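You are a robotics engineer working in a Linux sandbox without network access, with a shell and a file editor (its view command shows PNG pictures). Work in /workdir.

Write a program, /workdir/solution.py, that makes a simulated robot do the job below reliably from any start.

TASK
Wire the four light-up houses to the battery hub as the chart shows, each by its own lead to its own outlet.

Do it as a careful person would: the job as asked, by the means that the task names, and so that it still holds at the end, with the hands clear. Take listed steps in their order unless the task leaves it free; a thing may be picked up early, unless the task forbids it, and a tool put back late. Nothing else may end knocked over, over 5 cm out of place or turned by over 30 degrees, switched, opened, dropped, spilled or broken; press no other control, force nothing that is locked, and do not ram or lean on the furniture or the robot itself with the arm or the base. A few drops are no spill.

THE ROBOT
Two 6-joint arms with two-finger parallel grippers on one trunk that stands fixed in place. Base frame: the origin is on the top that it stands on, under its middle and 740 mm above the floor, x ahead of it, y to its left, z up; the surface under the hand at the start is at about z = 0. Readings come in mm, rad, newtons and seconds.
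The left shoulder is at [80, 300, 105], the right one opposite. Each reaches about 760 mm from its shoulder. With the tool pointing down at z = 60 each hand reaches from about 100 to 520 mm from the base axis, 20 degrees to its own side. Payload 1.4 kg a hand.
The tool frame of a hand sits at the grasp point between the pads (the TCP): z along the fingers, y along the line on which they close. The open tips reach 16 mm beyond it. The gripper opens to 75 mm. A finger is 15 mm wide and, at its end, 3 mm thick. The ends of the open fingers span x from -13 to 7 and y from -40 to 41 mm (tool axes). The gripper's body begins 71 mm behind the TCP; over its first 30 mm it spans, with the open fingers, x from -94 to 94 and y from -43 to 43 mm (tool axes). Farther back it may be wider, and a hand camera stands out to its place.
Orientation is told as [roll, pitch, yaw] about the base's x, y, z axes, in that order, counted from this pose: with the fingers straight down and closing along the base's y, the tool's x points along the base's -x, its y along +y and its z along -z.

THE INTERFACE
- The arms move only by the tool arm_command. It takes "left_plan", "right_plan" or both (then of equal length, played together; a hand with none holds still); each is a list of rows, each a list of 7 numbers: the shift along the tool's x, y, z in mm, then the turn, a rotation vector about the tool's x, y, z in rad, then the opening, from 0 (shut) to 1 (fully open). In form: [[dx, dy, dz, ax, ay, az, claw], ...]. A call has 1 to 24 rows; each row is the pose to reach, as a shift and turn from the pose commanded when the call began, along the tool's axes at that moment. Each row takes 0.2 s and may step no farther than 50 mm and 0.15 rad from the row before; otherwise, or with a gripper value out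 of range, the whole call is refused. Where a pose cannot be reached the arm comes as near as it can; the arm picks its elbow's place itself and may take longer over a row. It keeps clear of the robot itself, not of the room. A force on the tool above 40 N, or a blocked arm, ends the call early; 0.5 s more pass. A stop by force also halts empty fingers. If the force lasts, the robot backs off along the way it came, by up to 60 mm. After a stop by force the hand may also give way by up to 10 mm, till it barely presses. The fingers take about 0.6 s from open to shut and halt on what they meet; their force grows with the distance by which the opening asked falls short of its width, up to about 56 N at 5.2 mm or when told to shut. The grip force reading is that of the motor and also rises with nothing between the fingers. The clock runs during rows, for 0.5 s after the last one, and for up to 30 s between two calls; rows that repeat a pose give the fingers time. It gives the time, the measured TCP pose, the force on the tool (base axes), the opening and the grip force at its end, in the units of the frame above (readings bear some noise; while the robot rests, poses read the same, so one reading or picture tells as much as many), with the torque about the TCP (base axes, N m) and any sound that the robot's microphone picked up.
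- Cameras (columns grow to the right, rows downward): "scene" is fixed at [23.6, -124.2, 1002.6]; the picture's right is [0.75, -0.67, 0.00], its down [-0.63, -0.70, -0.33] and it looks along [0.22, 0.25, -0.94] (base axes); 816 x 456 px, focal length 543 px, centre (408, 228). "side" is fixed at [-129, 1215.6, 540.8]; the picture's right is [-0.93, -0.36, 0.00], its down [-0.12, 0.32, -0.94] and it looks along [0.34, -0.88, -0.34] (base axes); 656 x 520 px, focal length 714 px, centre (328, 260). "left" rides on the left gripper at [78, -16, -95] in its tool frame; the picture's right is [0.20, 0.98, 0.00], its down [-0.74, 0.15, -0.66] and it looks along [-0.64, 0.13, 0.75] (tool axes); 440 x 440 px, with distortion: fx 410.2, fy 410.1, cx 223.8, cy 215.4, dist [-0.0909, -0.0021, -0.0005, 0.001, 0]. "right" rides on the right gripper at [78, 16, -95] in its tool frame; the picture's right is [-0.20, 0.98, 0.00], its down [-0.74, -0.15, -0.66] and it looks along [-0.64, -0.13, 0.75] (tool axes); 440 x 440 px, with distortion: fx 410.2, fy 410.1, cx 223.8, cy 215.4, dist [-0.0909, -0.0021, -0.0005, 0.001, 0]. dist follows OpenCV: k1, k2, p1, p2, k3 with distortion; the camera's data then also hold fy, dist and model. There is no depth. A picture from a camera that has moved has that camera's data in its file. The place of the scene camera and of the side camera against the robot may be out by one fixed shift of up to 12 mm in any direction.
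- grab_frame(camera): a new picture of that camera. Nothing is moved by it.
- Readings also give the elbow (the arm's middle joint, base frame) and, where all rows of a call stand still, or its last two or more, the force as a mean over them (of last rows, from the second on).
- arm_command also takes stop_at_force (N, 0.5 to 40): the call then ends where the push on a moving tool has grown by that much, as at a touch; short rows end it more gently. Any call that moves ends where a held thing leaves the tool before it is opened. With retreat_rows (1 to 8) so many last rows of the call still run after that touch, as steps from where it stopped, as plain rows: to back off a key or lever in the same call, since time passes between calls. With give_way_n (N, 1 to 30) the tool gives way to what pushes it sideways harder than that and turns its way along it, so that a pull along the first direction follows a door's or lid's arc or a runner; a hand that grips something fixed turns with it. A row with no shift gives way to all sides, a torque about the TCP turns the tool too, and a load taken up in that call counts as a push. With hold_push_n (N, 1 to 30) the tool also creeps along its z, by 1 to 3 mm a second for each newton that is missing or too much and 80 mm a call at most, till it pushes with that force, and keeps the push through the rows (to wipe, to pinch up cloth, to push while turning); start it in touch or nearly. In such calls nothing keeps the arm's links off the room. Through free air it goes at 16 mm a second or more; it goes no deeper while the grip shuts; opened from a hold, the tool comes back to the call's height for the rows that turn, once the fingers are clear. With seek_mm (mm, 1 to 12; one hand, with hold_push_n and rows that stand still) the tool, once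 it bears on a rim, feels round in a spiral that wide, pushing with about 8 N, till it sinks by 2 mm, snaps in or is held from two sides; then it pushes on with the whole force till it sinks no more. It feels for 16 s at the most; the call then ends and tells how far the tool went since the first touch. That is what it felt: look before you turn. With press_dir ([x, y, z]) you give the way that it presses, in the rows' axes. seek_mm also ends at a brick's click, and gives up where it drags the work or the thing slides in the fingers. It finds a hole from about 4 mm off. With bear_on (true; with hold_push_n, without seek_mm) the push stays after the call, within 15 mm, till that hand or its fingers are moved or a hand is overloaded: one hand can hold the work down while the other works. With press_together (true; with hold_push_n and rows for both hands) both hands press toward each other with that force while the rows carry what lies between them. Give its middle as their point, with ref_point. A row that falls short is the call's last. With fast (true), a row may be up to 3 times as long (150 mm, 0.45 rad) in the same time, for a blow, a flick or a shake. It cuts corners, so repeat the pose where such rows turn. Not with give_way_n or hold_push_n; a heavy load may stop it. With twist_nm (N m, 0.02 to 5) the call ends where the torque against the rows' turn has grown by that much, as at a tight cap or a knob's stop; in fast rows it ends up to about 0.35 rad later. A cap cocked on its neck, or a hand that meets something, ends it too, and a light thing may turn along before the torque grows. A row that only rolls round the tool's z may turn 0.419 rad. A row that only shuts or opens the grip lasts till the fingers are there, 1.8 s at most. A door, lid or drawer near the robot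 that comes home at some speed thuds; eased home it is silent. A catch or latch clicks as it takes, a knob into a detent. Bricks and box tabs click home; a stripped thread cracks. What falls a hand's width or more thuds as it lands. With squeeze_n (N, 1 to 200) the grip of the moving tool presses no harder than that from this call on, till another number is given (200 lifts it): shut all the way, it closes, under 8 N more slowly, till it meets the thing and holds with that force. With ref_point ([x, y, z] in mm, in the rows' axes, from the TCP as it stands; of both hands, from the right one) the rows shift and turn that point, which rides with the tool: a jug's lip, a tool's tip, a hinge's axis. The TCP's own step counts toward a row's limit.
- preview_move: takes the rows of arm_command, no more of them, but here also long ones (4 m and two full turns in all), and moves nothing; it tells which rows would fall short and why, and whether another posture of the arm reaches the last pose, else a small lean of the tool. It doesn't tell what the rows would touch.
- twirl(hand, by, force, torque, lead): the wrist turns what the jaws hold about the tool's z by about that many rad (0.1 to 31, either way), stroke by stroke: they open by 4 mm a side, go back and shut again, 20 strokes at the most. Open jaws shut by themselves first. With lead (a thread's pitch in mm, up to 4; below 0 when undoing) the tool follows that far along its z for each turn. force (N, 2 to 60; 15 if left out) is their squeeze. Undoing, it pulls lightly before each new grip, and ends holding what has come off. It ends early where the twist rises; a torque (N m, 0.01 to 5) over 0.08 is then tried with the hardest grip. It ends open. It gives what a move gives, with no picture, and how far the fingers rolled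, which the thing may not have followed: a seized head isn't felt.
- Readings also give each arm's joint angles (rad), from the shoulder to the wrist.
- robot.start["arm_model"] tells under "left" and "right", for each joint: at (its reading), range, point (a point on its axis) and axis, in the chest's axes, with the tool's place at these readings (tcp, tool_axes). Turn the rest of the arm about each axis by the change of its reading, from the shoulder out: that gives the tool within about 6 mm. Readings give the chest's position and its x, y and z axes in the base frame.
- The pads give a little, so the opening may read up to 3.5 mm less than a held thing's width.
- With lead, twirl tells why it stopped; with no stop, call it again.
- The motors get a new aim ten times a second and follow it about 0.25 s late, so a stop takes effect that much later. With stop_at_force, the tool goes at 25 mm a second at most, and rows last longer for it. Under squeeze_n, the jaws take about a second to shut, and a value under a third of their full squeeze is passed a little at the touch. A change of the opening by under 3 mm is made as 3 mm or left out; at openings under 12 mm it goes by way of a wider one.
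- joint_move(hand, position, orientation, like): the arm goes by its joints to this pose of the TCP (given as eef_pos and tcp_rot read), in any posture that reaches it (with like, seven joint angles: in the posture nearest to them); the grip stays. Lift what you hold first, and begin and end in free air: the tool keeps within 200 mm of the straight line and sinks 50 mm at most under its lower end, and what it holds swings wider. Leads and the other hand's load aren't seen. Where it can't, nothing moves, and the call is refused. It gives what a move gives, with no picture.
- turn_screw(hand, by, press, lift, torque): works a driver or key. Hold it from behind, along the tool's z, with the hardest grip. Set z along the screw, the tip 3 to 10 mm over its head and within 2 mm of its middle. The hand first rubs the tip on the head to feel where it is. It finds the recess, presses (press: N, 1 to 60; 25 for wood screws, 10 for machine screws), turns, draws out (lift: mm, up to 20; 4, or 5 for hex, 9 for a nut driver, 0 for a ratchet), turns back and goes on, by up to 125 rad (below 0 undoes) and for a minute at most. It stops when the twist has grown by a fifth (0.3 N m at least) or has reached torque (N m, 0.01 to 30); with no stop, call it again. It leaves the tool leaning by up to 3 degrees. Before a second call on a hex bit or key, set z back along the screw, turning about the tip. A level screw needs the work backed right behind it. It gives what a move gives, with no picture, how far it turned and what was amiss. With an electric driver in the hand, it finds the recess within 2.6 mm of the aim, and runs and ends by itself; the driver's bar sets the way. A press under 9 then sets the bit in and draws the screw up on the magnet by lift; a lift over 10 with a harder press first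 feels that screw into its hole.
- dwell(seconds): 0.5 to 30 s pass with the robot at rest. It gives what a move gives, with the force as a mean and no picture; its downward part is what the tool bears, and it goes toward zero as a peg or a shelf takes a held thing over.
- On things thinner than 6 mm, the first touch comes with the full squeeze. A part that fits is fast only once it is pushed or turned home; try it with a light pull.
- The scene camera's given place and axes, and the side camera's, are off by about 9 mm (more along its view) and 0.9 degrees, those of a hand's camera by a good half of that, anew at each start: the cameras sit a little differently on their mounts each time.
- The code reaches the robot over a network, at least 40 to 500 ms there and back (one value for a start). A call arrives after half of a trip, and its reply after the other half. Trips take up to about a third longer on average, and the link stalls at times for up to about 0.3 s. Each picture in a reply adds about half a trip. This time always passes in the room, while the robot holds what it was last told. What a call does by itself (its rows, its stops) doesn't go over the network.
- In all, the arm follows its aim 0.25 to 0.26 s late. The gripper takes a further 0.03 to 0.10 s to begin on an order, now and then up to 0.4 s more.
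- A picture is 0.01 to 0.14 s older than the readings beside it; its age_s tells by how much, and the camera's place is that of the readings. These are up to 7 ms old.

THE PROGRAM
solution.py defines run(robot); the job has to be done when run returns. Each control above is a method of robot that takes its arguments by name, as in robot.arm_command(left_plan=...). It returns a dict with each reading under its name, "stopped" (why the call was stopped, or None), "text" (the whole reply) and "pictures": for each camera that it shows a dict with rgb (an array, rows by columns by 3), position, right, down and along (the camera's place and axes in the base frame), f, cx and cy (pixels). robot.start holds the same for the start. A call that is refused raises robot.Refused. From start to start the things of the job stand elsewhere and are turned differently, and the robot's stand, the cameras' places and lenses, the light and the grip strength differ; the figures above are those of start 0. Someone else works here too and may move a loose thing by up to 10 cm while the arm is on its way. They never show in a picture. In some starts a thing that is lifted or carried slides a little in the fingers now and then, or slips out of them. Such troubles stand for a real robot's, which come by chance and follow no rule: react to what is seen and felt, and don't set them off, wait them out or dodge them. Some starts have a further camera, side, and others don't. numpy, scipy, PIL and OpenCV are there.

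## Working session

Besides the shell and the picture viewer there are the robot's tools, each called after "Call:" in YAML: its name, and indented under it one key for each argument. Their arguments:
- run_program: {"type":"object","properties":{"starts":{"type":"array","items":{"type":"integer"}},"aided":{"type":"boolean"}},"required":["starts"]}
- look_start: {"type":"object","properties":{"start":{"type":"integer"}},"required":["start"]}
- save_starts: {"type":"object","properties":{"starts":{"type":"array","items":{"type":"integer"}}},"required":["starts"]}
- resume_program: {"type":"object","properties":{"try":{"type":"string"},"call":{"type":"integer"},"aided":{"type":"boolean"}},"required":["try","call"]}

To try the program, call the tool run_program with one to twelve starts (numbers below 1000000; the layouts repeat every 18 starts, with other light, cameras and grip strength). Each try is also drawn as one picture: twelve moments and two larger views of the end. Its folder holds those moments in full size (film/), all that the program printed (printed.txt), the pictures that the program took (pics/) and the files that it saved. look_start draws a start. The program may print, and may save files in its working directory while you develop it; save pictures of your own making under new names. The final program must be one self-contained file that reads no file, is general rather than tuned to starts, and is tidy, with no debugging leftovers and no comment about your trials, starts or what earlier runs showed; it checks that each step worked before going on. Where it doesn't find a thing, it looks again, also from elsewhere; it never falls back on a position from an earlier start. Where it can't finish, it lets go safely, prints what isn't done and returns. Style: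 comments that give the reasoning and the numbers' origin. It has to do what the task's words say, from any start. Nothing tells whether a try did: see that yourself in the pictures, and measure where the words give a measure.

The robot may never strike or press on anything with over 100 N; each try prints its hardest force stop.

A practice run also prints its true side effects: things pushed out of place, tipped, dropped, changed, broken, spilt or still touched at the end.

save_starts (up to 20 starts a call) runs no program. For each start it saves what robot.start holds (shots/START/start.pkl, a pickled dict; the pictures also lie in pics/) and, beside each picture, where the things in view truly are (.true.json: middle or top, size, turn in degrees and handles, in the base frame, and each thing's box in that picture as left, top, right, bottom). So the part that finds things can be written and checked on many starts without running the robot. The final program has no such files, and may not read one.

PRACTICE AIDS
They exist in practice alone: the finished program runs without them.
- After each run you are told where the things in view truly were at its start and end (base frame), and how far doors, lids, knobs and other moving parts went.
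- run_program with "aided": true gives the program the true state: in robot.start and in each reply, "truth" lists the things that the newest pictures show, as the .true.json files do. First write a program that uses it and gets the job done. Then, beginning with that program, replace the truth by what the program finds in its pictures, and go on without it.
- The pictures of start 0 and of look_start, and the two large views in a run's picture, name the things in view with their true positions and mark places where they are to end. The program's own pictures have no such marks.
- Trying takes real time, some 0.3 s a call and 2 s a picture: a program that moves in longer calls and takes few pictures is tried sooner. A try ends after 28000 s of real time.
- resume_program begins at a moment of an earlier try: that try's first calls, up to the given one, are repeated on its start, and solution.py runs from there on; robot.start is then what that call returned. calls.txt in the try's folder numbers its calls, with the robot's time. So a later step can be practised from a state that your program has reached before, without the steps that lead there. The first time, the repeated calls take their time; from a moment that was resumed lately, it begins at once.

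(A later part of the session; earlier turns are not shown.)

```bash
cd /workdir && cat parts/e_arm.py parts/f_room.py
```

```text
# ---------------------------------------------------------------- the arms

class Trouble(Exception):
    """A step did not work; it may be tried again."""


def hand_pose(p, heading, tilt):
    """The fingers point down and, by tilt, ahead; the camera is behind them."""
    return Pose(p, rot(Z * heading) @ rot(-Y * tilt) @ TOOL_DOWN)


class Kinematics:
    """The six real joints of an arm (the model's third is a dummy)."""
    USED = [0, 1, 3, 4, 5, 6]

    def __init__(self, start, side):
        model = start["arm_model"][side]
        chest = Pose(start["chest position"], Rotation.from_matrix(np.array(start["chest axes"]).T).as_matrix())
        self.home, self.range = (np.array(model[k])[self.USED] for k in ("at", "range"))
        self.points = chest.at(np.array(model["point"])[self.USED])
        self.axes = np.array(model["axis"])[self.USED] @ chest.R.T
        self.axes /= np.linalg.norm(self.axes, axis=1, keepdims=True)
        self.tool = chest @ Pose(model["tcp"], Rotation.from_matrix(np.array(model["tool_axes"]).T).as_matrix())
        self.base = self.points[0] * [1, 1, 0]

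    def corrected(self, errors):
        """The arm as it truly is, if its joints read short by the first six errors
        and it stands shifted by the last three."""
        true = copy.copy(self)
        true.home, true.points, true.tool = self.home - errors[:6], self.points + errors[6:], self.tool.moved(errors[6:])
        return true

    def bearing(self, point):
        return float(np.arctan2(point[1] - self.base[1], point[0] - self.base[0]))

    def forward(self, q):
        """The tool's pose and its Jacobian."""
        link, points, axes = Pose(), [], []
        for point, axis, angle in zip(self.points, self.axes, q - self.home):
            points.append(link.at(point))
            axes.append(link.R @ axis)
            turn = rot(axis * angle)
            link = link @ Pose(point - turn @ point, turn)
        tool = link @ self.tool
        return tool, np.vstack([np.cross(axes, tool.p - np.array(points)).T, np.array(axes).T])

    def solve(self, goal, q=None):
        """Joint angles for a pose, and how far (rad) they keep from the joints'
        ends and from a stretched elbow; below 0 if it is out of reach."""
        if q is None:
            q = self.home.copy()
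            q[0] += (self.bearing(goal.p) - self.bearing(self.tool.p)) * self.axes[0, 2]
            q[5] += wrap(np.arctan2(-goal.R[0, 1], goal.R[1, 1]) - self.bearing(goal.p)) * self.axes[5, 2]
        for _ in range(16):
            tool, jacobian = self.forward(q)
            miss = np.r_[(goal.p - tool.p) / 200, rotvec(goal.R @ tool.R.T)]
            if abs(miss).max() < 5e-5:
                # The elbow is straight at 0.24 rad.
                return q, min((q - self.range[:, 0]).min(), (self.range[:, 1] - q).min(), q[2] - 0.45)
            jacobian[:3] /= 200
            step = np.linalg.solve(jacobian.T @ jacobian + 2e-4 * np.eye(6), jacobian.T @ miss)
            q = q + step * min(1, 0.4 / (abs(step).max() + 1e-9))
        return q, -1.0

    def route(self, start, q, goal, speed):
        """Joint angles row by row, easing in and out. The TCP goes straight; the
        hand turns as its joints would, so never through the roll's dead sector."""
        end, room = self.solve(goal, q if norm(rotvec(goal.R @ start.R.T)) < 0.5 else None)
        if room < 0.02:
            raise Trouble("a pose is out of reach")
        # A radian counts as the 250 mm from the wrist to the fingertips.
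        length = max(norm(goal.p - start.p), 250 * abs(end - q).max())
        count = int(np.ceil(max(1.5 * length / (0.2 * speed), 0.55 * length ** 0.5, 1)))
        route = [q]
        for share in (1 - np.cos(np.pi * np.arange(1, count + 1) / count)) / 2:
            between = q + share * (end - q)
            step, room = self.solve(Pose(start.toward(goal, share).p, self.forward(between)[0].R), between)
            if room < 0 and share > 0.2:
                raise Trouble("the way is out of reach")
            route.append(step if room >= 0 else between)
        return np.array(route)


class Arm:
    """Moves one arm. Its joints are springs with dry friction: each stops short
    of its aim by a lag that depends on the way it turns. The aim is led by that
    lag, and the lag is learnt from the readings as the arm goes."""
    # Measured by turning each joint to and fro, and by pressing on a plinth.
    LAG = np.array([[-8, -24, -20, -16, -14, -15], [8, 18, 14, 16, 14, 15]]) / 1000
    STIFFNESS = np.array([80, 80, 80, 10, 10, 10]) * 1000.0     # N mm / rad

    def __init__(self, robot, side):
        self.robot, self.side = robot, side
        self.told = self.kin = Kinematics(robot.start, side)        # as it reads, and as it truly is
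        self.lag = self.LAG.copy()
        self.take(robot.start)
        self.aim = self.read            # the pose last commanded
        self.opening = 75.0             # the opening last commanded
        self.mount = self.read.inv() @ camera_pose(robot.start["pictures"][side])
        self.eye = find_camera(robot.start["pictures"][side], self.mount, self.width)

    @property
    def pose(self):
        return self.kin.forward(self.q)[0]

    def find_camera(self):
        self.eye = find_camera(self.robot.grab_frame(camera=self.side)["pictures"][self.side], self.mount, self.width)

    def take(self, reading):
        place, turn, joints, self.width = (reading[f"{self.side}_{name}"] for name in
                                           ("eef_pos", "tcp_rot", "joint angles", "grip_width"))
        self.read = Pose(place, Rotation.from_euler("xyz", turn).as_matrix() @ TOOL_DOWN)
        self.q = self.told.solve(self.read, np.array(joints)[self.told.USED])[0]

    def play(self, aims, opening=None):
        """Sends these aims as rows, with more between where a step is too long."""
        self.opening = self.opening if opening is None else opening
        rows, last = [], self.aim
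        for aim in aims:
            count = int(max(norm(aim.p - last.p) / 48, norm(rotvec(aim.R @ last.R.T)) / 0.14)) + 1
            rows += [last.toward(aim, (k + 1) / count) for k in range(count)]
            last = aim
        for first in range(0, len(rows), 24):
            part = rows[first:first + 24]
            steps = [self.aim.inv() @ aim for aim in part]
            plan = [[float(v) for v in (*s.p, *rotvec(s.R), self.opening / 75)] for s in steps]
            try:
                reading = self.robot.arm_command(**{f"{self.side}_plan": plan})
            except self.robot.Refused as refusal:
                raise Trouble(f"a move was refused: {refusal}") from None
            self.take(reading)
            self.aim = part[-1]
            short = [reading[k] for k in reading if k.startswith(f"{self.side} hand")]
            if reading["stopped"] or short:
                self.aim = self.read
                raise Trouble(f"the {self.side} arm was held up: {reading['stopped'] or short[0]}")

    def fingers(self, opening):
        self.play([self.aim] * 5, opening)

    def lead(self, turn):
        """How far ahead to aim each joint for this turn; a joint that is to stay
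        is aimed at the middle of its slack, where it does not creep."""
        way = np.where(abs(turn) > 0.0008, np.sign(turn), 0)
        return self.lag.mean(axis=0) + 0.9 * way * (self.lag[1] - self.lag[0]) / 2

    def move(self, goal, speed=200, opening=None, learn=True):
        route = self.kin.route(self.pose, self.q, goal, speed)
        turns = [route[min(k + 2, len(route) - 1)] - route[max(k - 3, 0)] for k in range(1, len(route))]
        if norm(route[-1] - route[0]) < 0.15:
            turns = [route[-1] - route[0]] * len(turns)
        low, high = self.kin.range.T
        aims = [np.clip(q + self.lead(turn), low + 0.01, high - 0.01) for q, turn in zip(route[1:], turns)]
        self.play([self.told.forward(q)[0] for q in aims + aims[-1:]], opening)
        if learn:
            lags = (aims[-1] - self.q - 0.1 * self.lag.mean(axis=0)) / 0.9
            for joint in np.flatnonzero(abs(turns[-1]) > 0.0008):
                way = int(turns[-1][joint] > 0)
                usual = self.LAG[way, joint]
                self.lag[way, joint] += 0.6 * (np.clip(lags[joint], usual - 0.02, usual + 0.02) - self.lag[way, joint])

    def bent(self, goal, force, point, since):
        """The aim at which the soft joints, coming from the angles since, put the
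        hand at the goal and press with this force at this point."""
        q = self.kin.solve(goal, self.q)[0]
        load = self.kin.forward(q)[1].T @ np.r_[force, np.cross(point - goal.p, force)]
        return self.told.forward(q + load / self.STIFFNESS + self.lead(q - since))[0]

    def look(self):
        """A picture from this hand; it also tells where the hand has crept to."""
        picture = self.robot.grab_frame(camera=self.side)["pictures"][self.side]
        self.read = camera_pose(picture) @ self.mount.inv()
        self.q = self.told.solve(self.read, self.q)[0]
        tool = self.pose
        whole = View(picture, tool @ self.eye)
        view = whole.hiding([tool.at(part) for part in finger_parts(self.width) + [FINGER_RAILS]], 2)
        view.arm, view.q, view.tool, view.whole = self, self.q, tool, whole
        return view

    def place(self, view):
        """Moves one of its views to where it is now thought to have been taken."""
        view.tool = self.kin.forward(view.q)[0]
        view.pose = view.whole.pose = view.tool @ self.eye


class Calibration:
    """The joints read off by fixed angles and each arm by a fixed shift, which adds
    up to centimetres. Least squares finds these errors and the fixtures' places
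    together: a fixture stands level, and in one place from wherever it is seen."""
    ARM_DOUBT = [0.02] * 3 + [0.06] * 3 + [9] * 3
    # What such errors leave unexplained in a sighting: the links' flex, the camera's mount.
    NOISE = spread_of([1.5] * 3 + [0.008] * 3)

    def __init__(self, arms):
        self.arms, self.fixtures, self.sightings = arms, [], []
        self.state = np.zeros(18)       # nine errors an arm, then x, y and heading of each fixture

    def learn(self, view, fixture, fit):
        if fixture not in self.fixtures:
            self.fixtures.append(fixture)
            self.state = np.r_[self.state, fit.pose.p[:2], fit.pose.heading]
        self.sightings.append((view.arm, view.q, fixture, view.tool.inv() @ fit.pose, np.linalg.inv(fit.spread + self.NOISE)))
        prior = np.r_[np.tile(self.ARM_DOUBT, 2) ** -2.0, np.zeros(len(self.state) - 18)]
        self.apply()
        for _ in range(4):
            info, pull = np.diag(prior), -prior * self.state
            for arm, q, fixture, relative, weight in self.sightings:
                tool, jacobian = arm.kin.forward(q)
                seen = tool @ relative
                miss = np.r_[fixture.pose.p - seen.p, rotvec(fixture.pose.R @ seen.R.T)]
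                a, f = 9 * self.arms.index(arm), 18 + 3 * self.fixtures.index(fixture)
                gain = np.zeros((6, len(self.state)))
                gain[:, a:a + 6] = jacobian
                gain[:3, a:a + 9] += np.c_[np.cross(jacobian[3:].T, seen.p - tool.p).T, np.eye(3)]
                gain[[0, 1, 5], [f, f + 1, f + 2]] = -1
                weighted = gain.T @ weight / (1 + miss @ weight @ miss / 20)       # wild sightings count little
                info, pull = info + weighted @ gain, pull + weighted @ miss
            self.state = self.state + np.linalg.solve(info, pull)
            self.apply()

    def apply(self):
        for arm, errors in zip(self.arms, self.state[:18].reshape(2, 9)):
            arm.kin = arm.told.corrected(errors)
        for fixture, (x, y, heading) in zip(self.fixtures, self.state[18:].reshape(-1, 3)):
            fixture.pose = level([x, y, 0], heading)

# ---------------------------------------------------------------- what is known of the table

class Fixture:
    """The hub or a house."""

    def __init__(self, shape):
        self.shape, self.pose, self.weight = shape, None, 0
        self.front = np.zeros((0, 3))       # colours seen on a house's front

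    def blocks(self):
        if self.shape is hub_shape:
            return [(self.pose, (0, -HUB_HALF, 0), (HUB_DEPTH, HUB_HALF, FIXTURE_TOP))]
        return [(self.pose, (0, -PLINTH_HALF, 0), (PLINTH_DEPTH, PLINTH_HALF, FIXTURE_TOP)),
                (self.pose, (FRONT_X, -FRONT_HALF, 0), (PLINTH_DEPTH, FRONT_HALF, EAVES_Z)),
                (self.pose, (FRONT_X, -FRONT_HALF / 2, 0), (PLINTH_DEPTH, FRONT_HALF / 2, RIDGE_Z))]


class Socket:
    def __init__(self, name, fixture, place, colour):
        self.name, self.fixture, self.colour = name, fixture, colour
        self.home = Pose(place - X * PLUG_FRONT)        # a seated plug, in the fixture's frame
        self.filled = False     # a plug sticks in it
        self.depth = 0.0        # how far its pin is in
        self.checked = False    # seen so since the hands last moved a lead

    @property
    def seat(self):
        return self.fixture.pose @ self.home


class Plug:
    """A plug that lies loose; sureness tells how clearly its two ends were told apart."""

    def __init__(self, colour, pose, sureness=0.2):
        self.colour, self.pose, self.sureness = colour, pose, sureness

    def update(self, fit):
        if self.pose.R[:, 0] @ fit.pose.R[:, 0] > -0.5:
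            self.pose, self.sureness = fit.pose, max(self.sureness, fit.sureness)
        elif fit.sureness >= self.sureness:
            self.pose, self.sureness = fit.pose, fit.sureness
        else:
            self.pose, self.sureness = fit.reverse, self.sureness - fit.sureness


class Room:
    # The arms' bases and the pole of the scene camera between them.
    STAND = [(Pose([60, y, 0]), (-50, -50, 0), (50, 50, 150)) for y in (-300, 300)] + [
        (Pose(), (-60, -50, 0), (45, 50, 900))]

    def __init__(self):
        self.hub, self.houses, self.sockets, self.plugs = None, [], [], []
        self.span = (-np.inf, np.inf)       # the stretch of table, in y, that the job takes up
        self.cells = np.array(list(itertools.product(range(100, 481, 5), range(-800, 801, 5), [3])), float)
        self.cords = {colour: np.zeros(len(self.cells)) for colour in COLOURS}

    @property
    def fixtures(self):
        return self.houses + [self.hub] * (self.hub is not None)

    def open_sockets(self, colour):
        return [s for s in self.sockets if s.colour == colour and not s.filled]

    def loose(self, colour):
        return [p for p in self.plugs if p.colour == colour]

    def exposure(self, colours, points):
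        """From 0 to 1: how surely one of these leads, once wired, covers these points.
        Its cord springs into a bow before its sockets: half an ellipse, give or take 45 mm."""
        inside = np.full(len(points), -np.inf)
        for colour in colours:
            a, b = (s.seat.at(-X * PIN_TIP) for s in self.sockets if s.colour == colour)
            depth = np.sqrt(max(2 * (CORD_LENGTH / np.pi) ** 2 - norm(b - a) ** 2 / 4, 0))
            angle = np.linspace(0, np.pi, 20)
            bow = (a + b) / 2 + np.outer(np.cos(angle), b - a) / 2 - np.outer(np.sin(angle), X * depth)
            outline = np.float32(np.vstack([bow, a + 99 * X, b + 99 * X])[:, :2])
            inside = np.maximum(inside, [cv2.pointPolygonTest(outline, tuple(p[:2]), True) for p in np.array(points).tolist()])
        return ramp(inside, -65, -25)

    def parking(self, colour, start, earlier):
        """Free spots to which a plug may be moved from this pose, and what speaks against
        each: the bows of the leads that are wired earlier, the way there, and its cord
        being drawn over other plugs or shoved among the things beyond the row's ends."""
        middle, half = np.mean(self.span), np.ptp(self.span) / 2
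        spots = self.cells[(self.cells[:, :2] % 20 == 0).all(axis=1)] * [1, 1, 0] + Z * PLUG_HALF
        spots = spots[(abs(self.before_row(spots) - 175) < 100) & (abs(spots[:, 1] - middle) < half - 70)]
        for pose, _, _ in self.STAND:
            spots = spots[np.linalg.norm(spots - pose.p, axis=1) > 150]
        for socket in self.sockets:
            if socket.filled and socket.colour == colour:
                spots = spots[np.linalg.norm(spots - socket.seat.p, axis=1) < 0.7 * CORD_LENGTH]
        fold = -start.R[:, 0] * CORD_LENGTH / 2
        cords = np.linspace(spots, start.p + fold, 12)
        costs = (8 * self.exposure(earlier, spots) + np.linalg.norm(spots - start.p, axis=1) / 100
                 + np.maximum(abs(spots[:, 1] + fold[1] - middle) - half, 0) / 50)
        for other in self.plugs:
            if norm(other.pose.p - start.p) > 10:
                apart = np.linalg.norm(cords - other.pose.p, axis=2)
                costs += 20 * (apart[0] < 45) + (0.4 if other.colour == colour else 1.2) * ramp(apart.min(axis=0), 50, 25)
        return spots, costs

    def lead_order(self, colours):
        """Loose plugs have to make way for each lead's bow. Gives the order with the least of that."""
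        wired = [c for c in COLOURS if c not in colours]

        @functools.cache
        def effort(colour, earlier):
            return sum(self.exposure(earlier, [p.pose.p])[0] * (1 + self.parking(colour, p.pose, [*wired, *earlier])[1].min(initial=9))
                       for p in self.loose(colour))

        costs = {order: sum(effort(c, frozenset(order[:k])) for k, c in enumerate(order)) for order in itertools.permutations(colours)}
        log("NOTE orders", [(''.join(c[0] for c in o), round(float(costs[o]), 1)) for o in sorted(costs, key=costs.get)[:4]])
        return list(min(costs, key=costs.get))

    def drop(self, plug):
        self.plugs = [p for p in self.plugs if p is not plug]

    def before_row(self, points):
        """How far these points lie before the faces with the sockets."""
        faces = np.array(sorted((f.pose.p for f in self.fixtures), key=lambda p: p[1]))
        return np.interp(points[..., 1], faces[:, 1], faces[:, 0]) - points[..., 0]

    def obstacles(self, but=None):
        """A function that gives points' distances from all that a hand must not meet."""
        blocks = self.STAND + [b for f in self.fixtures for b in f.blocks()]
        plugs = [p.pose for p in self.plugs if p is not but] + [s.seat for s in self.sockets if s.filled and s is not but]
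        blocks += [(pose, -half, half) for pose in plugs
                   for half in np.array([(PLUG_FRONT, PLUG_HALF, PLUG_HALF), (PIN_TIP, 3, 3)])]
        if np.isfinite(self.span).all():
            # Other things stand beyond the row's ends, none higher than a house's eaves.
            blocks += [(Pose(Y * self.span[0]), (120, -900, 0), (900, 0, EAVES_Z)),
                       (Pose(Y * self.span[1]), (120, 0, 0), (900, 900, EAVES_Z)),
                       (self.hub.pose, (110, -900, 0), (300, 900, 400))]       # the chart and the wall
        low, high = (np.array([b[k] for b in blocks], float) for k in (1, 2))
        axes = np.array([b[0].R for b in blocks])
        centres = np.array([b[0].at(c) for b, c in zip(blocks, (low + high) / 2)])

        def distances(points):
            out = abs((points - centres[:, None]) @ axes) - (high - low)[:, None] / 2
            return (np.linalg.norm(np.maximum(out, 0), axis=2) + np.minimum(out.max(axis=2), 0)).min(axis=0)
        return distances

    @staticmethod
    def plain(view, points):
        """Would a plug that lay at these points show whole and large enough?"""
        points = np.atleast_2d(points)
        near = (points - view.pose.p) @ view.pose.R[:, 2] < view.f[0] / 1.1
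        return near & view.sees(points[:, None] + box((-20, -20, 0), (20, 20, 0))[::2]).all(axis=1) & view.sees(points)

    def note(self, view):
        """Brings the loose plugs and the cords up to date from a picture, and
        gives the plugs that it shows."""
        shown = []
        depth = (self.cells - view.pose.p) @ view.pose.R[:, 2]
        seen = view.sees(self.cells) & (depth > 50) & (depth < 400) & (self.before_row(self.cells) > 15)
        uv = view.project(self.cells[seen])
        for colour in COLOURS:
            if seen.any():
                self.cords[colour][seen] = sample(cv2.dilate(view.likeness(colour), np.ones((5, 5))), uv)
            wanted = len(self.open_sockets(colour)) if self.sockets else 2
            found = [f for f in find_plugs(view, colour) if self.may_be_loose(view, f, colour)] if wanted else []
            found = sorted(found, key=lambda fit: -fit.rating)[:wanted]
            old, new = self.loose(colour), []
            for fit in found:
                plug = min(old, key=lambda p: norm(p.pose.p - fit.pose.p), default=None)
                if plug is not None and norm(plug.pose.p - fit.pose.p) < 20:
                    old.remove(plug)
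                    plug.update(fit)
                else:
                    plug = Plug(colour, fit.pose, fit.sureness)
                new.append(plug)
            shown += new
            # If that makes too many, the one nearest to a newcomer is where that has come from.
            old.sort(key=lambda p: -min([norm(p.pose.p - f.pose.p) for f in found] or [0]))
            new += [p for p in old if not self.plain(view, p.pose.p)[0]]
            self.plugs = [p for p in self.plugs if p.colour != colour] + new[:wanted]
            log("   note", colour, [(f.pose.p.round(), round(np.degrees(f.pose.heading)), round(float(f.rating), 2), f.count) for f in found], when=found)
        return shown

    def may_be_loose(self, view, fit, colour):
        """Whole plugs rate over 0.8, bits of white things up to 0.7."""
        place = fit.pose.p
        return (fit.rating > (0.72 if colour == "white" else 0.6) and fit.count > 30 and self.before_row(place) > 0
                and self.span[0] - 60 < place[1] < self.span[1] + 60
                and not any(norm(view.project(s.seat.p) - view.project(place)) < 10 * view.scale(s.seat.p)
                            for s in self.sockets if s.filled and s.colour == colour))


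# ---------------------------------------------------------------- getting about

class Hands:
    """Both arms; one works while the other waits out of its way."""
    TRAVEL_Z = 85       # a held plug clears the plinths, and has not far to fall

    def __init__(self, robot, room):
        self.room, self.arms = room, [Arm(robot, side) for side in ("left", "right")]
        self.calibration = Calibration(self.arms)
        self.busy = None

    def clearance(self, arm, opening, but=None):
        """A function that gives a pose's clearance; the hand may come to rest turned
        by two degrees about its fingertips."""
        points, distances = hand_points(arm.mount, opening), self.room.obstacles(but)
        doubt = 0.035 * np.linalg.norm(points - Z * 16, axis=1)
        return lambda pose: float((distances(pose.at(points)) - doubt).min())

    def way(self, arm, goal, opening, but=None):
        """The stops on the shortest clear way to a pose, or None."""
        clearance = self.clearance(arm, max(opening, arm.width), but)
        needed = min(8, clearance(arm.pose), clearance(goal)) - 2
        lowest = self.TRAVEL_Z if norm((goal.p - arm.pose.p)[:2]) > 60 else 0

        def by_ways(pose):
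            shifts = {(dx, 0, max(0, z - pose.p[2])) for dx in (0, -70, 70) for z in (lowest, 135, 185)}
            return [pose.moved(shift) for shift in sorted(shifts) if arm.kin.solve(pose.moved(shift))[1] > 0.02] or [pose]

        def clear(stops):
            q = arm.q
            for a, b in zip([arm.pose] + stops, stops):
                try:
                    route = arm.kin.route(a, q, b, 200)
                except Trouble:
                    return False
                q = route[-1]
                if any(clearance(arm.kin.forward(step)[0]) < needed for step in route):
                    return False
            return True

        middle = [[], [hand_pose(arm.kin.base + [270, 0, 150], 0, 0.3)]]
        ways = [[a] * (norm(a.p - arm.pose.p) > 5) + m + [b] * (norm(b.p - goal.p) > 5) + [goal]
                for a, m, b in itertools.product(by_ways(arm.pose), middle, by_ways(goal))]
        ways.sort(key=lambda stops: sum(norm(a.p - b.p) + 10 for a, b in zip([arm.pose] + stops, stops)))
        return next((stops for stops in ways[:60] if clear(stops)), None)

    def travel(self, arm, goal, opening=None, but=None):
        """Takes a hand to a pose, first parking the other."""
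        if self.busy not in (None, arm):
            self.park(self.busy)
        opening = arm.opening if opening is None else opening
        stops = self.way(arm, goal, opening, but)
        if stops is None:
            raise Trouble(f"no clear way for the {arm.side} hand")
        self.busy = arm
        for stop in stops:
            arm.move(stop, opening=opening)
        log("  travel", arm.side, len(stops), "legs to", goal.p.round(), "miss", (arm.pose.p - goal.p).round(1))

    def park(self, arm):
        """High over its own side of the table."""
        out = np.sign(arm.kin.base[1])
        self.travel(arm, hand_pose(arm.kin.base + [230, 80 * out, 190], 0.3 * out, 0.35))
        self.busy = None

    def look_at(self, point, distance=250, tilts=(0.15, 0.3, 0.0, 0.45), heading=None, turn=0.0, above=0.33, opening=75,
                arms=None):
        """A view with this point above the picture's middle (by that tangent), where
        the fingers don't hide it; along the heading if there is one, else along the arm."""
        options = []
        for arm, (rank, tilt), aside in itertools.product(arms or self.arms, enumerate(tilts), np.arange(-6, 7) / 4):
            if heading is None or abs(aside) < 0.8:
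                axes = hand_pose(point, turn + aside + (arm.kin.bearing(point) if heading is None else heading), tilt).R
                ray = arm.eye.R @ [0, -above, 1] / np.hypot(above, 1)
                pose = Pose(point - axes @ (arm.eye.p + distance * ray), axes)
                cost = 0.4 * rank + abs(aside) * (1 if heading is None else 3) + 1.2 * (arm is not self.busy)
                options.append((cost, arm, pose))
        clearances = {arm: self.clearance(arm, opening) for arm in self.arms}
        for _, arm, pose in sorted(options, key=lambda option: option[0]):
            if clearances[arm](pose) > 10 and arm.kin.solve(pose)[1] > 0.05 and self.way(arm, pose, opening):
                self.travel(arm, pose, opening)
                return arm.look()
        return None
```

```bash
cd /workdir && cat parts/g_survey.py
```

```text
# ---------------------------------------------------------------- the survey

def tones(view, points):
    """The colours at those of the points that are seen, as logs against the table."""
    uv = view.project(points[view.sees(points)])
    return np.stack([sample(m, uv) for m in (view.red, view.blue, view.light)], -1) if len(uv) else np.zeros((0, 3))


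def note_fixtures(hands, room, view, place):
    """Looks for the hub and the houses round a place; true fits have a support
    over 0.8, false ones under 0.5."""
    guesses = [Pose(place * [1, 1, 0] + Y * y) for y in (-80, -40, 0, 40, 80)]
    fits = [(fit, shape) for shape in (hub_shape, house_shape) for fit in search(view, shape, guesses, (-0.14, 0, 0.14))
            if fit.support > 0.7 and fit.count > 70 and fit.shares.get(0, 0) > 0.5]
    log(" row", place, [(s.__name__[:3], f.pose.p.round(), round(f.support, 2), f.count) for f, s in fits])
    for fit, shape in fits:
        if shape is hub_shape:
            fixture = room.hub = room.hub or Fixture(shape)
        else:
            known = [h for h in room.houses if norm((h.pose.p - fit.pose.p) * [0.6, 1, 0]) < 45]
            fixture = known[0] if known else Fixture(shape)
            room.houses += [] if known else [fixture]
            fixture.front = np.vstack([fixture.front, tones(view, fit.pose.at(patch(X * FRONT_X, 0, 84, 30, 28, 15)))])
        fixture.weight = max(fixture.weight, fit.count * fit.support)
        hands.calibration.learn(view, fixture, fit)


def find_fixtures(hands, room):
    """Sweeps the far side of the table, first to the left, then to the right,
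    and again along other lines until the hub and four houses are seen."""
    def complete():
        return room.hub is not None and len(room.houses) == 4

    def look(place, heading=0.0, arms=None):
        view = hands.look_at(place, 245, (0.15, 0.3, 0.45), heading, above=0.12, arms=arms)
        if view:
            note_fixtures(hands, room, view, place)
            views.append(view)

    views = []
    # The hands can plug in up to x = 480 or so; a look takes in 100 mm to either side.
    for x, first in ((430, 300), (400, 250), (460, 250), (430, 275)):
        for ys in (range(first, 801, 100), range(first - 100, -701, -100)):
            for y in ys:
                if not complete() and min([abs(f.pose.p[1] - y) for f in room.fixtures] or [0]) < 260:
                    look(np.array([x, y, SOCKET_Z]))
    if not complete():
        raise Trouble("the hub and four houses were not all found")
    for fixture in room.fixtures:
        if fixture.weight < 130 or (fixture is not room.hub and len(fixture.front) < 120):
            look(fixture.pose.at(Z * SOCKET_Z))
    places = [f.pose.p[1] for f in room.fixtures]
    room.span = (min(places) - 115, max(places) + 115)
    # Each hand looks at the hub from two sides, which sets the joints' errors apart.
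    for arm in sorted(hands.arms, key=lambda a: a is not hands.busy):
        for heading in (0, 0.8 * np.sign(arm.kin.bearing(room.hub.pose.p))):
            look(room.hub.pose.at(Z * SOCKET_Z), heading, [arm])
    for view in views:
        view.arm.place(view)
        room.note(view)
    log("fixtures", [(f.pose.p.round(), round(np.degrees(f.pose.heading), 1), round(f.weight), len(f.front)) for f in room.fixtures])
    log("errors", hands.calibration.state[:18].reshape(2, 9) * ([57.3] * 6 + [1] * 3))


def best_match(scores):
    """The column for each row, each used once, and its lead over the next best match."""
    totals = sorted((sum(scores[k, c] for k, c in enumerate(order)), order)
                    for order in itertools.permutations(range(4)))
    return totals[-1][1], totals[-1][0] - totals[-2][0]


def read_row(view, row, houses):
    """How well a row of the chart fits each house, each colour and each number;
    all zero where its field is hidden."""
    icon, name, bar, square = (row.at(patch(0, *field, 9)) for field in (CHART_ICON, CHART_NAME, CHART_BAR, CHART_SQUARE))
    scores = np.zeros((3, 4))
    if view.sees(icon).mean() > 0.6 and view.sees(name).mean() > 0.3:
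        # Against the table, the paper round the name is a little redder and lighter.
        tone = tones(view, icon).mean(axis=0) - np.median(tones(view, name), axis=0) + [0.15, -0.05, 0.5]
        scores[0] = [-np.sum(((tone - house.front.mean(axis=0)) * [2, 2, 1]) ** 2) for house in houses]
    if view.sees(bar).mean() > 0.3:
        scores[1] = [sample(view.likeness(c), view.project(bar[view.sees(bar)])).mean() for c in COLOURS]
    if view.sees(square).all():
        scores[2] = [fit_shape(view, lambda v, p, lines=lines: [lines(v, p)], row, spread_of([0.7] * 3 + [0.01] * 3),
                               (2, 2)).support for lines in CHART_DIGITS.values()]
    return scores


def read_chart(hands, room):
    """Reads which house takes which lead and which outlet, looking from more
    places until each of the three columns is beyond doubt."""
    chart = room.hub.pose @ Pose([210, -170, 90], rot(Y * 0.5))
    scores = np.zeros((4, 3, 4))
    for along, turn in ((180, 0), (180, 0), (60, 0), (220, -0.3), (150, 0.3), (300, 0), (-50, 0), (220, 0.3)):
        view = hands.look_at(chart.at([0, along, 75]), 500, (0.7, 0.8, 0.6), room.hub.pose.heading, turn, 0.22, 0)
        fits = view and search(view, chart_shape, [chart.moved(Y * y) for y in range(-160, 161, 80)])
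        log(" chart", fits and (fits[0].pose.p.round(), round(fits[0].support, 2), fits[0].count))
        # Shifted by one row, the fit's support is 0.8 at the most.
        if not fits or fits[0].support < 0.87 or fits[0].count < 150:
            continue
        chart = fits[0].pose
        view = view.hiding([pose.at(box(low, high)) for house in room.houses for pose, low, high in house.blocks()], 3)
        scores += [read_row(view, chart @ Pose(row), room.houses) for row in CHART_ROWS]
        (houses, colours, numbers), leads = zip(*(best_match(scores[:, k]) for k in range(3)))
        log("  ", houses, colours, numbers, np.round(leads, 2))
        if min(leads) > 0.3:
            for house, colour, number in zip(houses, colours, numbers):
                house, colour = room.houses[house], COLOURS[colour]
                room.sockets += [Socket(f"outlet {number + 1}", room.hub, outlet(number + 1), colour),
                                 Socket("its house", house, Z * SOCKET_Z, colour)]
                print(f"{colour} lead: outlet {number + 1} to the house at y = {house.pose.p[1]:.0f}")
            return
    raise Trouble("the chart could not be read")


def hunt(hands, room, colour, near=None, turn=0.0):
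    """Looks over the table, first where this lead was last seen, until all its
    loose plugs are known. Tells whether they are."""
    spots = room.cells[(room.cells[:, :2] % 20 == 0).all(axis=1)] + Z * 4.5
    spots = spots[(room.before_row(spots) > 8) & (spots[:, 1] > room.span[0] - 40) & (spots[:, 1] < room.span[1] + 40)]
    middle = room.hub.pose.at([-150, 50, 0])
    while len(room.loose(colour)) < len(room.open_sockets(colour)):
        if not len(spots):
            return False
        hints = [p.pose.p for p in room.loose(colour)] or [middle]
        cord = room.cells[room.cords[colour] > 0.6]
        apart = np.linalg.norm(spots[:, None] - spots, axis=2)
        worth = np.exp(-np.linalg.norm(spots - (hints[0] if near is None else near), axis=1) / 120)
        if len(cord) and near is None:
            worth += 0.5 * np.exp(-np.linalg.norm(spots[:, None] - cord, axis=2).min(axis=1) / 60)
        best = ((apart < 70) @ worth).argmax() if near is None else worth.argmax()
        view = hands.look_at(spots[best], turn=turn)
        done, near = apart[best] < 30, None
        log(" hunt", colour, spots[best], view is not None)
        if view:
            room.note(view)
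            done |= room.plain(view, spots)
        spots = spots[~done]
    return True
```

```bash
cd /workdir && sed -n 1,270p parts/h_job.py
```

```text
# ---------------------------------------------------------------- the wiring

class Grip:
    """A way to take a plug by its flanks. The fingers tilt toward its pin (or,
    turned, toward its cord) and may lean aside to keep off a plinth. Shifted ahead
    or back, they pinch the pin or the boot instead, to tug the plug into the open."""
    PLUG_IN_TILT = 0.5      # less, and the fingers' beaks meet the house; more, and the camera nears the table

    def __init__(self, tilt, turned=False, lean=0.0, opening=34, shift=0.0):
        # The fingertips end by the body's middle, their lowest corner 3.6 mm over the table: above the cords.
        hand = hand_pose([2 * np.cos(tilt) - 16 * np.sin(tilt) - 1.6 + shift, 0,
                          16 * np.cos(tilt) + 7 * np.sin(tilt) - 3.9 + 8 * abs(lean)], 0, tilt)
        self.facing = Pose(R=rot(Z * np.pi * turned))
        self.tool = self.facing @ Pose(R=rot(X * lean)) @ hand
        self.held = (self.facing @ hand).inv()      # the pads roll the plug square to them
        self.opening = opening
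        self.tug = self.facing.R[:, 0] * 50 * np.sign(shift) if shift else None
        self.plugs_in = tilt == self.PLUG_IN_TILT and not turned and not shift
        self.cost = 3 * abs(lean) + (34 - opening) / 16 + (self.PLUG_IN_TILT - tilt) + 0.3 * turned + 3 * bool(shift)
        self.name = f"tilt {tilt} turned {turned} lean {lean} open {opening} shift {shift}"  # DEBUG

    def on(self, plug, up=0, along=0):
        return (plug @ Pose(X * along) @ self.tool).moved(Z * up)

    def over(self, plug):
        """From here the camera has the plug just above the fingertips."""
        return self.on(plug, 42).moved(-15 * (plug @ self.facing).R[:, 0])


GRIPS = [Grip(tilt, turned, lean, opening) for tilt in (0.5, 0.3, 0.1) for turned in (False, True)
         for lean, opening in ((0, 34), (0, 26), (-0.15, 26), (0.15, 26), (-0.3, 26), (0.3, 26))]
# These shifts leave 1.5 mm between the fingers and the body's end.
GRIPS += [Grip(tilt, turned, lean, 14, shift) for lean in (0, -0.2, 0.2) for tilt, turned, shift in
          ((0.5, False, -21.7), (0.1, False, 23.2), (0.1, True, 23.2), (0.3, True, 25.4), (0.5, True, 27.7))]
PLAIN_GRIP = GRIPS[0]

# The pin is 9 mm long. Its detent is met at 3 mm and gives way at 5.6 at the latest.
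PIN_LENGTH, PIN_ENTERED, PIN_HOME = PIN_TIP - PLUG_FRONT, 1.8, 7.3


class Job:
    def __init__(self, robot):
        self.room = Room()
        self.hands = Hands(robot, self.room)
        self.held = None            # a held plug's pose in the tool's frame
        self.order = []             # the leads in the order of wiring
        self.lead = None            # the one whose turn it is
        self.colour = None          # the one in hand, or about to be
        self.last_seen = None       # its plug's pose when it last lay on the table
        self.tries = 0              # since a plug went in
        self.clearings = {}         # by colour: moves to make way for this lead
        self.chance = np.random.default_rng(0)

    # ---- looking

    def survey(self):
        for arm in self.hands.arms:
            arm.move(Pose(arm.pose.p + [-30, 0, 35], rot(-Y * 0.25) @ arm.pose.R))
            for retry in range(4):
                if arm.eye is None:
                    arm.move(hand_pose(arm.kin.base + [250, -60 * retry * np.sign(arm.kin.base[1]), 140], 0, 0.15))
                    arm.find_camera()
            if arm.eye is None:
                raise Trouble(f"the {arm.side} camera does not show the fingers")
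        self.hands.park(self.hands.arms[1])
        self.hands.busy = self.hands.arms[0]
        find_fixtures(self.hands, self.room)
        read_chart(self.hands, self.room)

    def sight(self, view, fixture, guess):
        """The fit of a fixture in this view."""
        fit = fit_shape(view, fixture.shape, guess, spread_of([3, 3, 3, 0.02, 0.02, 0.02]), (8, 6, 4, 3, 2, 2))
        if fit.support < 0.8:
            fits = search(view, fixture.shape, [guess.moved(Y * y) for y in (-10, 10)])
            fit = max([fit] + [f for f in fits if norm(f.pose.p - guess.p) < 35], key=lambda f: f.support * min(f.count, 60))
        taken = [(fit.pose @ s.home).at(part) for s in self.room.sockets if s.fixture is fixture and s.filled
                 for part in (PLUG_BODY, PLUG_BOOT)]
        fit = fit_shape(view.hiding(taken, 3), fixture.shape, fit.pose, spread_of([3, 3, 3, 0.03, 0.03, 0.03]), (3, 2, 2))
        log("    sight", show(fit.pose), round(fit.support, 2), fit.count)
        if fit.support < 0.62 or fit.count < 30:
            raise Trouble("a socket could not be made out")
        return fit

    def check_hold(self, arm, view, fresh=False):
        """Is the plug still held, and how? The pads fix its y, its roll and its yaw."""
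        if not 11.5 < arm.width < 15.5:
            raise Trouble(f"the {self.colour} plug is not held well: the fingers are {arm.width:.1f} mm apart")
        shape, guess = held_shape(self.colour, view.tool), view.tool @ self.held
        known = fit_shape(view.whole, shape, guess, spread_of([0.1] * 3 + [0.002] * 3), (2,))
        best = known
        if fresh or known.support < 0.75:
            free = spread_of([3, 0.15, 3, 0.03, 0.08, 0.015], guess.R)
            best = fit_shape(view.whole, shape, guess, free, (6, 4, 3, 2, 2))
            if best.support < 0.7:
                begins = [guess @ Pose([x, 0, z], rot(Y * pitch))
                          for x, z, pitch in itertools.product((-5, 0, 5), (-3, 0, 3), (-0.25, 0, 0.25))]
                best = max([best] + [fit_shape(view.whole, shape, b, free, (6, 4, 3, 2, 2)) for b in begins],
                           key=lambda fit: fit.support)
        # A white plug before a white plinth shows few edges: only a clearly better fit means that it slid.
        if fresh or best.support > known.support + 0.15:
            self.held = view.tool.inv() @ best.pose
        log("    hold", show(PLAIN_GRIP.tool @ self.held), "w", arm.width, "known", round(known.support, 2), "best", round(best.support, 2), best.count, when=best is not known)

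    def inspect(self, view, socket, guess):
        """Sees from the free hand whether a plug is in the socket and how deep;
        gives its pose and the fixture's fit."""
        fixture = self.sight(view, socket.fixture, guess)
        seat = fixture.pose @ socket.home
        along = spread_of([2, 0.5, 0.5, 0.05, 0.02, 0.02], seat.R)
        fit = max((fit_shape(view, seated_shape(socket.colour), seat @ Pose(-X * out), along, (4, 3, 2, 2))
                   for out in (0, 3.5, 7)), key=lambda f: f.support)
        inside = sample(view.likeness(socket.colour), view.project(fit.pose.at(box((-12, -4, 3), (8, 4, 7))))).mean()
        socket.filled = fit.support > 0.45 and inside > 0.4
        socket.depth = PIN_LENGTH + (seat.inv() @ fit.pose).p[0] if socket.filled else 0.0
        socket.checked = True
        log("  inspect", socket.colour, socket.name, show(seat.inv() @ fit.pose), "support", round(fit.support, 2), fit.count, "inside", round(float(inside), 2))
        return fit.pose, fixture

    # ---- choosing

    def room_for(self, arm, grip, plug, but=None):
        """The clearance of this grip on a plug at this pose; very low if the arm
        cannot reach it, and 15 mm farther."""
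        poses = [grip.on(plug), grip.over(plug)] + ([] if grip.tug is None else [grip.on(plug @ Pose(grip.tug), 12)])
        outward = level(arm.kin.base, arm.kin.bearing(plug.p)).R[:, 0]
        if any(arm.kin.solve(pose.moved(15 * outward))[1] < 0.12 for pose in poses):
            return -99
        clearance = self.hands.clearance(arm, grip.opening, but)
        return min(clearance(pose) for pose in poses)

    def sockets_for(self, arm, colour):
        return [s for s in self.room.open_sockets(colour) if arm.kin.solve(PLAIN_GRIP.on(s.seat))[1] > 0.15]

    def resting_place(self, arm, held, start, but=None):
        """A spot and a heading at which this hand can lay a plug down, and a hand that
        reaches its socket can take it up with the plain grip. A plug that only makes
        way for another lead may do without the latter, but has to get clear."""
        room, colour = self.room, self.colour
        spots, costs = room.parking(colour, start, self.order[:self.order.index(colour)])
        for other in COLOURS:
            cord = room.cells[room.cords[other] > 0.5]
            near = np.exp(-(np.linalg.norm(spots[:, None] - cord, axis=2) / 25) ** 2).sum(axis=1)
            costs += near * (0.03 if other == colour else 0.12)
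        if colour != self.lead:
            costs += 20 * (room.exposure([self.lead], spots) > 0.35)
        seats = np.array([s.seat.p for s in room.open_sockets(colour)])
        options = [(cost + np.linalg.norm(seats - spot, axis=1).min() / 300 + 0.4 * abs(wrap(heading - start.heading))
                    + 0.5 * self.whim(), level(spot, heading))
                   for spot, cost in zip(spots, costs) if cost < 20 for heading in np.arange(-6, 7) * 0.3]
        takers = [a for a in self.hands.arms if self.sockets_for(a, colour)]
        clearance = self.hands.clearance(arm, 34, but)
        makeshift, limit = None, np.inf if colour == self.lead else 8
        for cost, place in sorted(options, key=lambda option: option[0]):
            if cost > limit:
                break
            hand = place @ held.inv()
            if clearance(hand) > 10 and arm.kin.solve(hand)[1] > 0.15 and arm.kin.solve(hand.moved(Z * 60))[1] > 0.05:
                # The cord may turn the plug a little once it is let go.
                if any(norm(place.p - a.kin.base) < 460 and all(
                        self.room_for(a, PLAIN_GRIP, place @ Pose(R=rot(Z * turn)), but) > 8 for turn in (-0.35, 0.35))
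                        for a in takers):
                    return place
                if makeshift is None and colour != self.lead and self.room_for(arm, PLAIN_GRIP, place, but) > 15:
                    makeshift, limit = place, cost + 0.7
        return makeshift

    def choose(self, plugs):
        """Of one lead's plugs the one to take next, the hand, the grip and the socket;
        no socket if the plug is to be laid down again."""
        options, room = [], self.room
        for plug, arm, grip in itertools.product(plugs, self.hands.arms, GRIPS):
            clearance = self.room_for(arm, grip, plug.pose, plug)
            if clearance < -1:
                continue
            # A stretched arm is the less exact.
            cost = (grip.cost + 0.5 * max(0, 5 - clearance) + max(0, norm(plug.pose.p - arm.kin.base) - 460) / 40
                    + room.before_row(plug.pose.p) / 150 + 0.2 * (arm is not self.hands.busy) + 2 * self.whim())
            options.append((cost + 3, plug, arm, grip, None))
            for socket in self.sockets_for(arm, plug.colour) if grip.plugs_in and plug.colour == self.lead else []:
                # The lead's other plug should neither end up under this one nor be dragged along.
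                apart = np.array([norm((socket.seat.at(-X * 15) - p.pose.p)[:2]) for p in plugs if p is not plug])
                options.append((cost + norm(socket.seat.p - plug.pose.p) / 400 + norm(socket.seat.p - arm.kin.base) / 200 - 2
                                + sum(4 * ramp(apart, 55, 25) + 2 * ramp(apart, 280, 440)), plug, arm, grip, socket))
        for cost, plug, arm, grip, socket in sorted(options, key=lambda option: option[0])[:25 if self.colour == self.lead else 8]:
            if socket or grip.tug is not None or self.resting_place(arm, grip.held, plug.pose, plug):
                log("CHOOSE", plug.colour, plug.pose.p.round(), round(np.degrees(plug.pose.heading)), arm.side, grip.name, socket and socket.name, round(cost, 1))
                return plug, arm, grip, socket
        log("NOTE no grip", [(p.pose.p.round(), round(np.degrees(p.pose.heading))) for p in plugs])
        return None

    def whim(self):
        """A chance cost that grows with the vain tries, so that they are not just repeated."""
        return max(0, self.tries - 2) * self.chance.random()

    # ---- handling

    def close_on(self, arm, grip, pose, locate, but, landing=0):
        """From over a plug, goes down round it by sight and shuts the fingers. If they
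        land off its middle, they comb along it from there. Gives the plug's pose."""
        def go(up, along, opening, enough):
            nonlocal pose
            for _ in range(4):
                if self.hands.clearance(arm, opening, but)(grip.on(pose, up, along)) < -4:
                    raise Trouble(f"there is no room for the fingers by the {self.colour} plug")
                arm.move(grip.on(pose, up, along), 60, opening)
                seen = locate(arm.look(), pose)
                pose = pose.toward(seen, 0.6 if norm(seen.p - pose.p) < 6 else 1)       # one fit is 2 mm off along the view
                miss = pose.R.T @ (grip.on(pose, up, along).p - arm.pose.p)
                log("   down", up, along, "miss", miss.round(1), np.degrees(rotvec(pose.R.T @ grip.on(pose).R @ arm.pose.R.T @ pose.R)).round(1), (arm.lag * 1000).round()[:, 1:4].ravel())
                if (abs(miss) < enough).all():
                    return
            if miss[2] < -5:
                raise Trouble(f"the fingers do not get down by the {self.colour} plug")

        # Still above the plug, the fingers are centred, lest one come down on it.
        go(19, landing, max(grip.opening, 26), [4, max(1.5, (grip.opening - 22) / 4), 4])
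        if landing:
            go(0, landing, grip.opening, [4, 3, 1.5])
        go(0, 0, grip.opening, [2, 3.5, 1.4])
        arm.fingers(0)
        return pose

    def take_hold(self, arm, grip, pose):
        self.held = Pose((arm.pose.inv() @ pose).p * [1, 0, 1], grip.held.R)
        self.check_hold(arm, arm.look(), True)

    def pick(self, arm, plug, grip):
        def locate(view, pose):
            fit = fit_plug(view, plug.colour, pose)
            if fit.rating < 0.7:
                fit = max([fit] + [f for f in find_plugs(view, plug.colour) if norm(f.pose.p - pose.p) < 15
                                   and abs(wrap(f.pose.heading - pose.heading)) < 1], key=lambda f: f.rating)
            log("     fit", fit.pose.p.round(1), round(np.degrees(fit.pose.heading)), round(float(fit.rating), 2), fit.count)
            if fit.count < 25:      # the fingers hide it
                return pose
            if fit.rating < 0.4:
                raise Trouble(f"the {plug.colour} plug is no longer where it was")
            # It lies level, unless one end rests on a cord.
            pitch = -np.arcsin(fit.pose.R[2, 0])
            return level(fit.pose.p, fit.pose.heading) @ Pose(R=rot(Y * pitch * ramp(abs(pitch), 0.04, 0.1)))

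        over = grip.over(plug.pose)
        self.hands.travel(arm, over, 75 if self.hands.clearance(arm, 75, plug)(over) > 5 else max(grip.opening, 26), plug)
        view = arm.look()
        self.last_seen = plug.pose
        if plug not in self.room.note(view):
            self.room.drop(plug)
            raise Trouble(f"the {plug.colour} plug is no longer where it was")
        if self.room_for(arm, grip, plug.pose, plug) < -3:
            raise Trouble(f"the {plug.colour} plug needs another grip")
        self.room.drop(plug)
        clearance = self.hands.clearance(arm, grip.opening)

        def within_reach(pose):
            return clearance(pose) > -1 and arm.kin.solve(pose, arm.q)[1] > 0.1

        # The fingertips cover 20 mm of the plug's length; they land where no cord crosses.
        cords = crossings(view, plug.colour, plug.pose) if grip.tug is None else np.zeros(0)
        landing = min((at for at in (0, -5, 5, -10, 10, -15, 15, -20)
                       if at == 0 or (grip.tug is None and within_reach(grip.on(plug.pose, 0, at)))),
                      key=lambda at: ramp(abs(cords - at), 12, 6).sum() + abs(at) / 15 + self.whim())
        log("NOTE cords", cords, "landing", landing, when=len(cords))
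        pose = self.close_on(arm, grip, plug.pose, locate, None, landing)
        for socket in self.room.sockets:
            socket.checked = False
        if grip.tug is not None:
            log("NOTE tug width", arm.width)
            arm.move(arm.pose.moved(pose.R @ grip.tug + Z * 3), 50, learn=False)
            self.last_seen = pose @ Pose(grip.tug)
```

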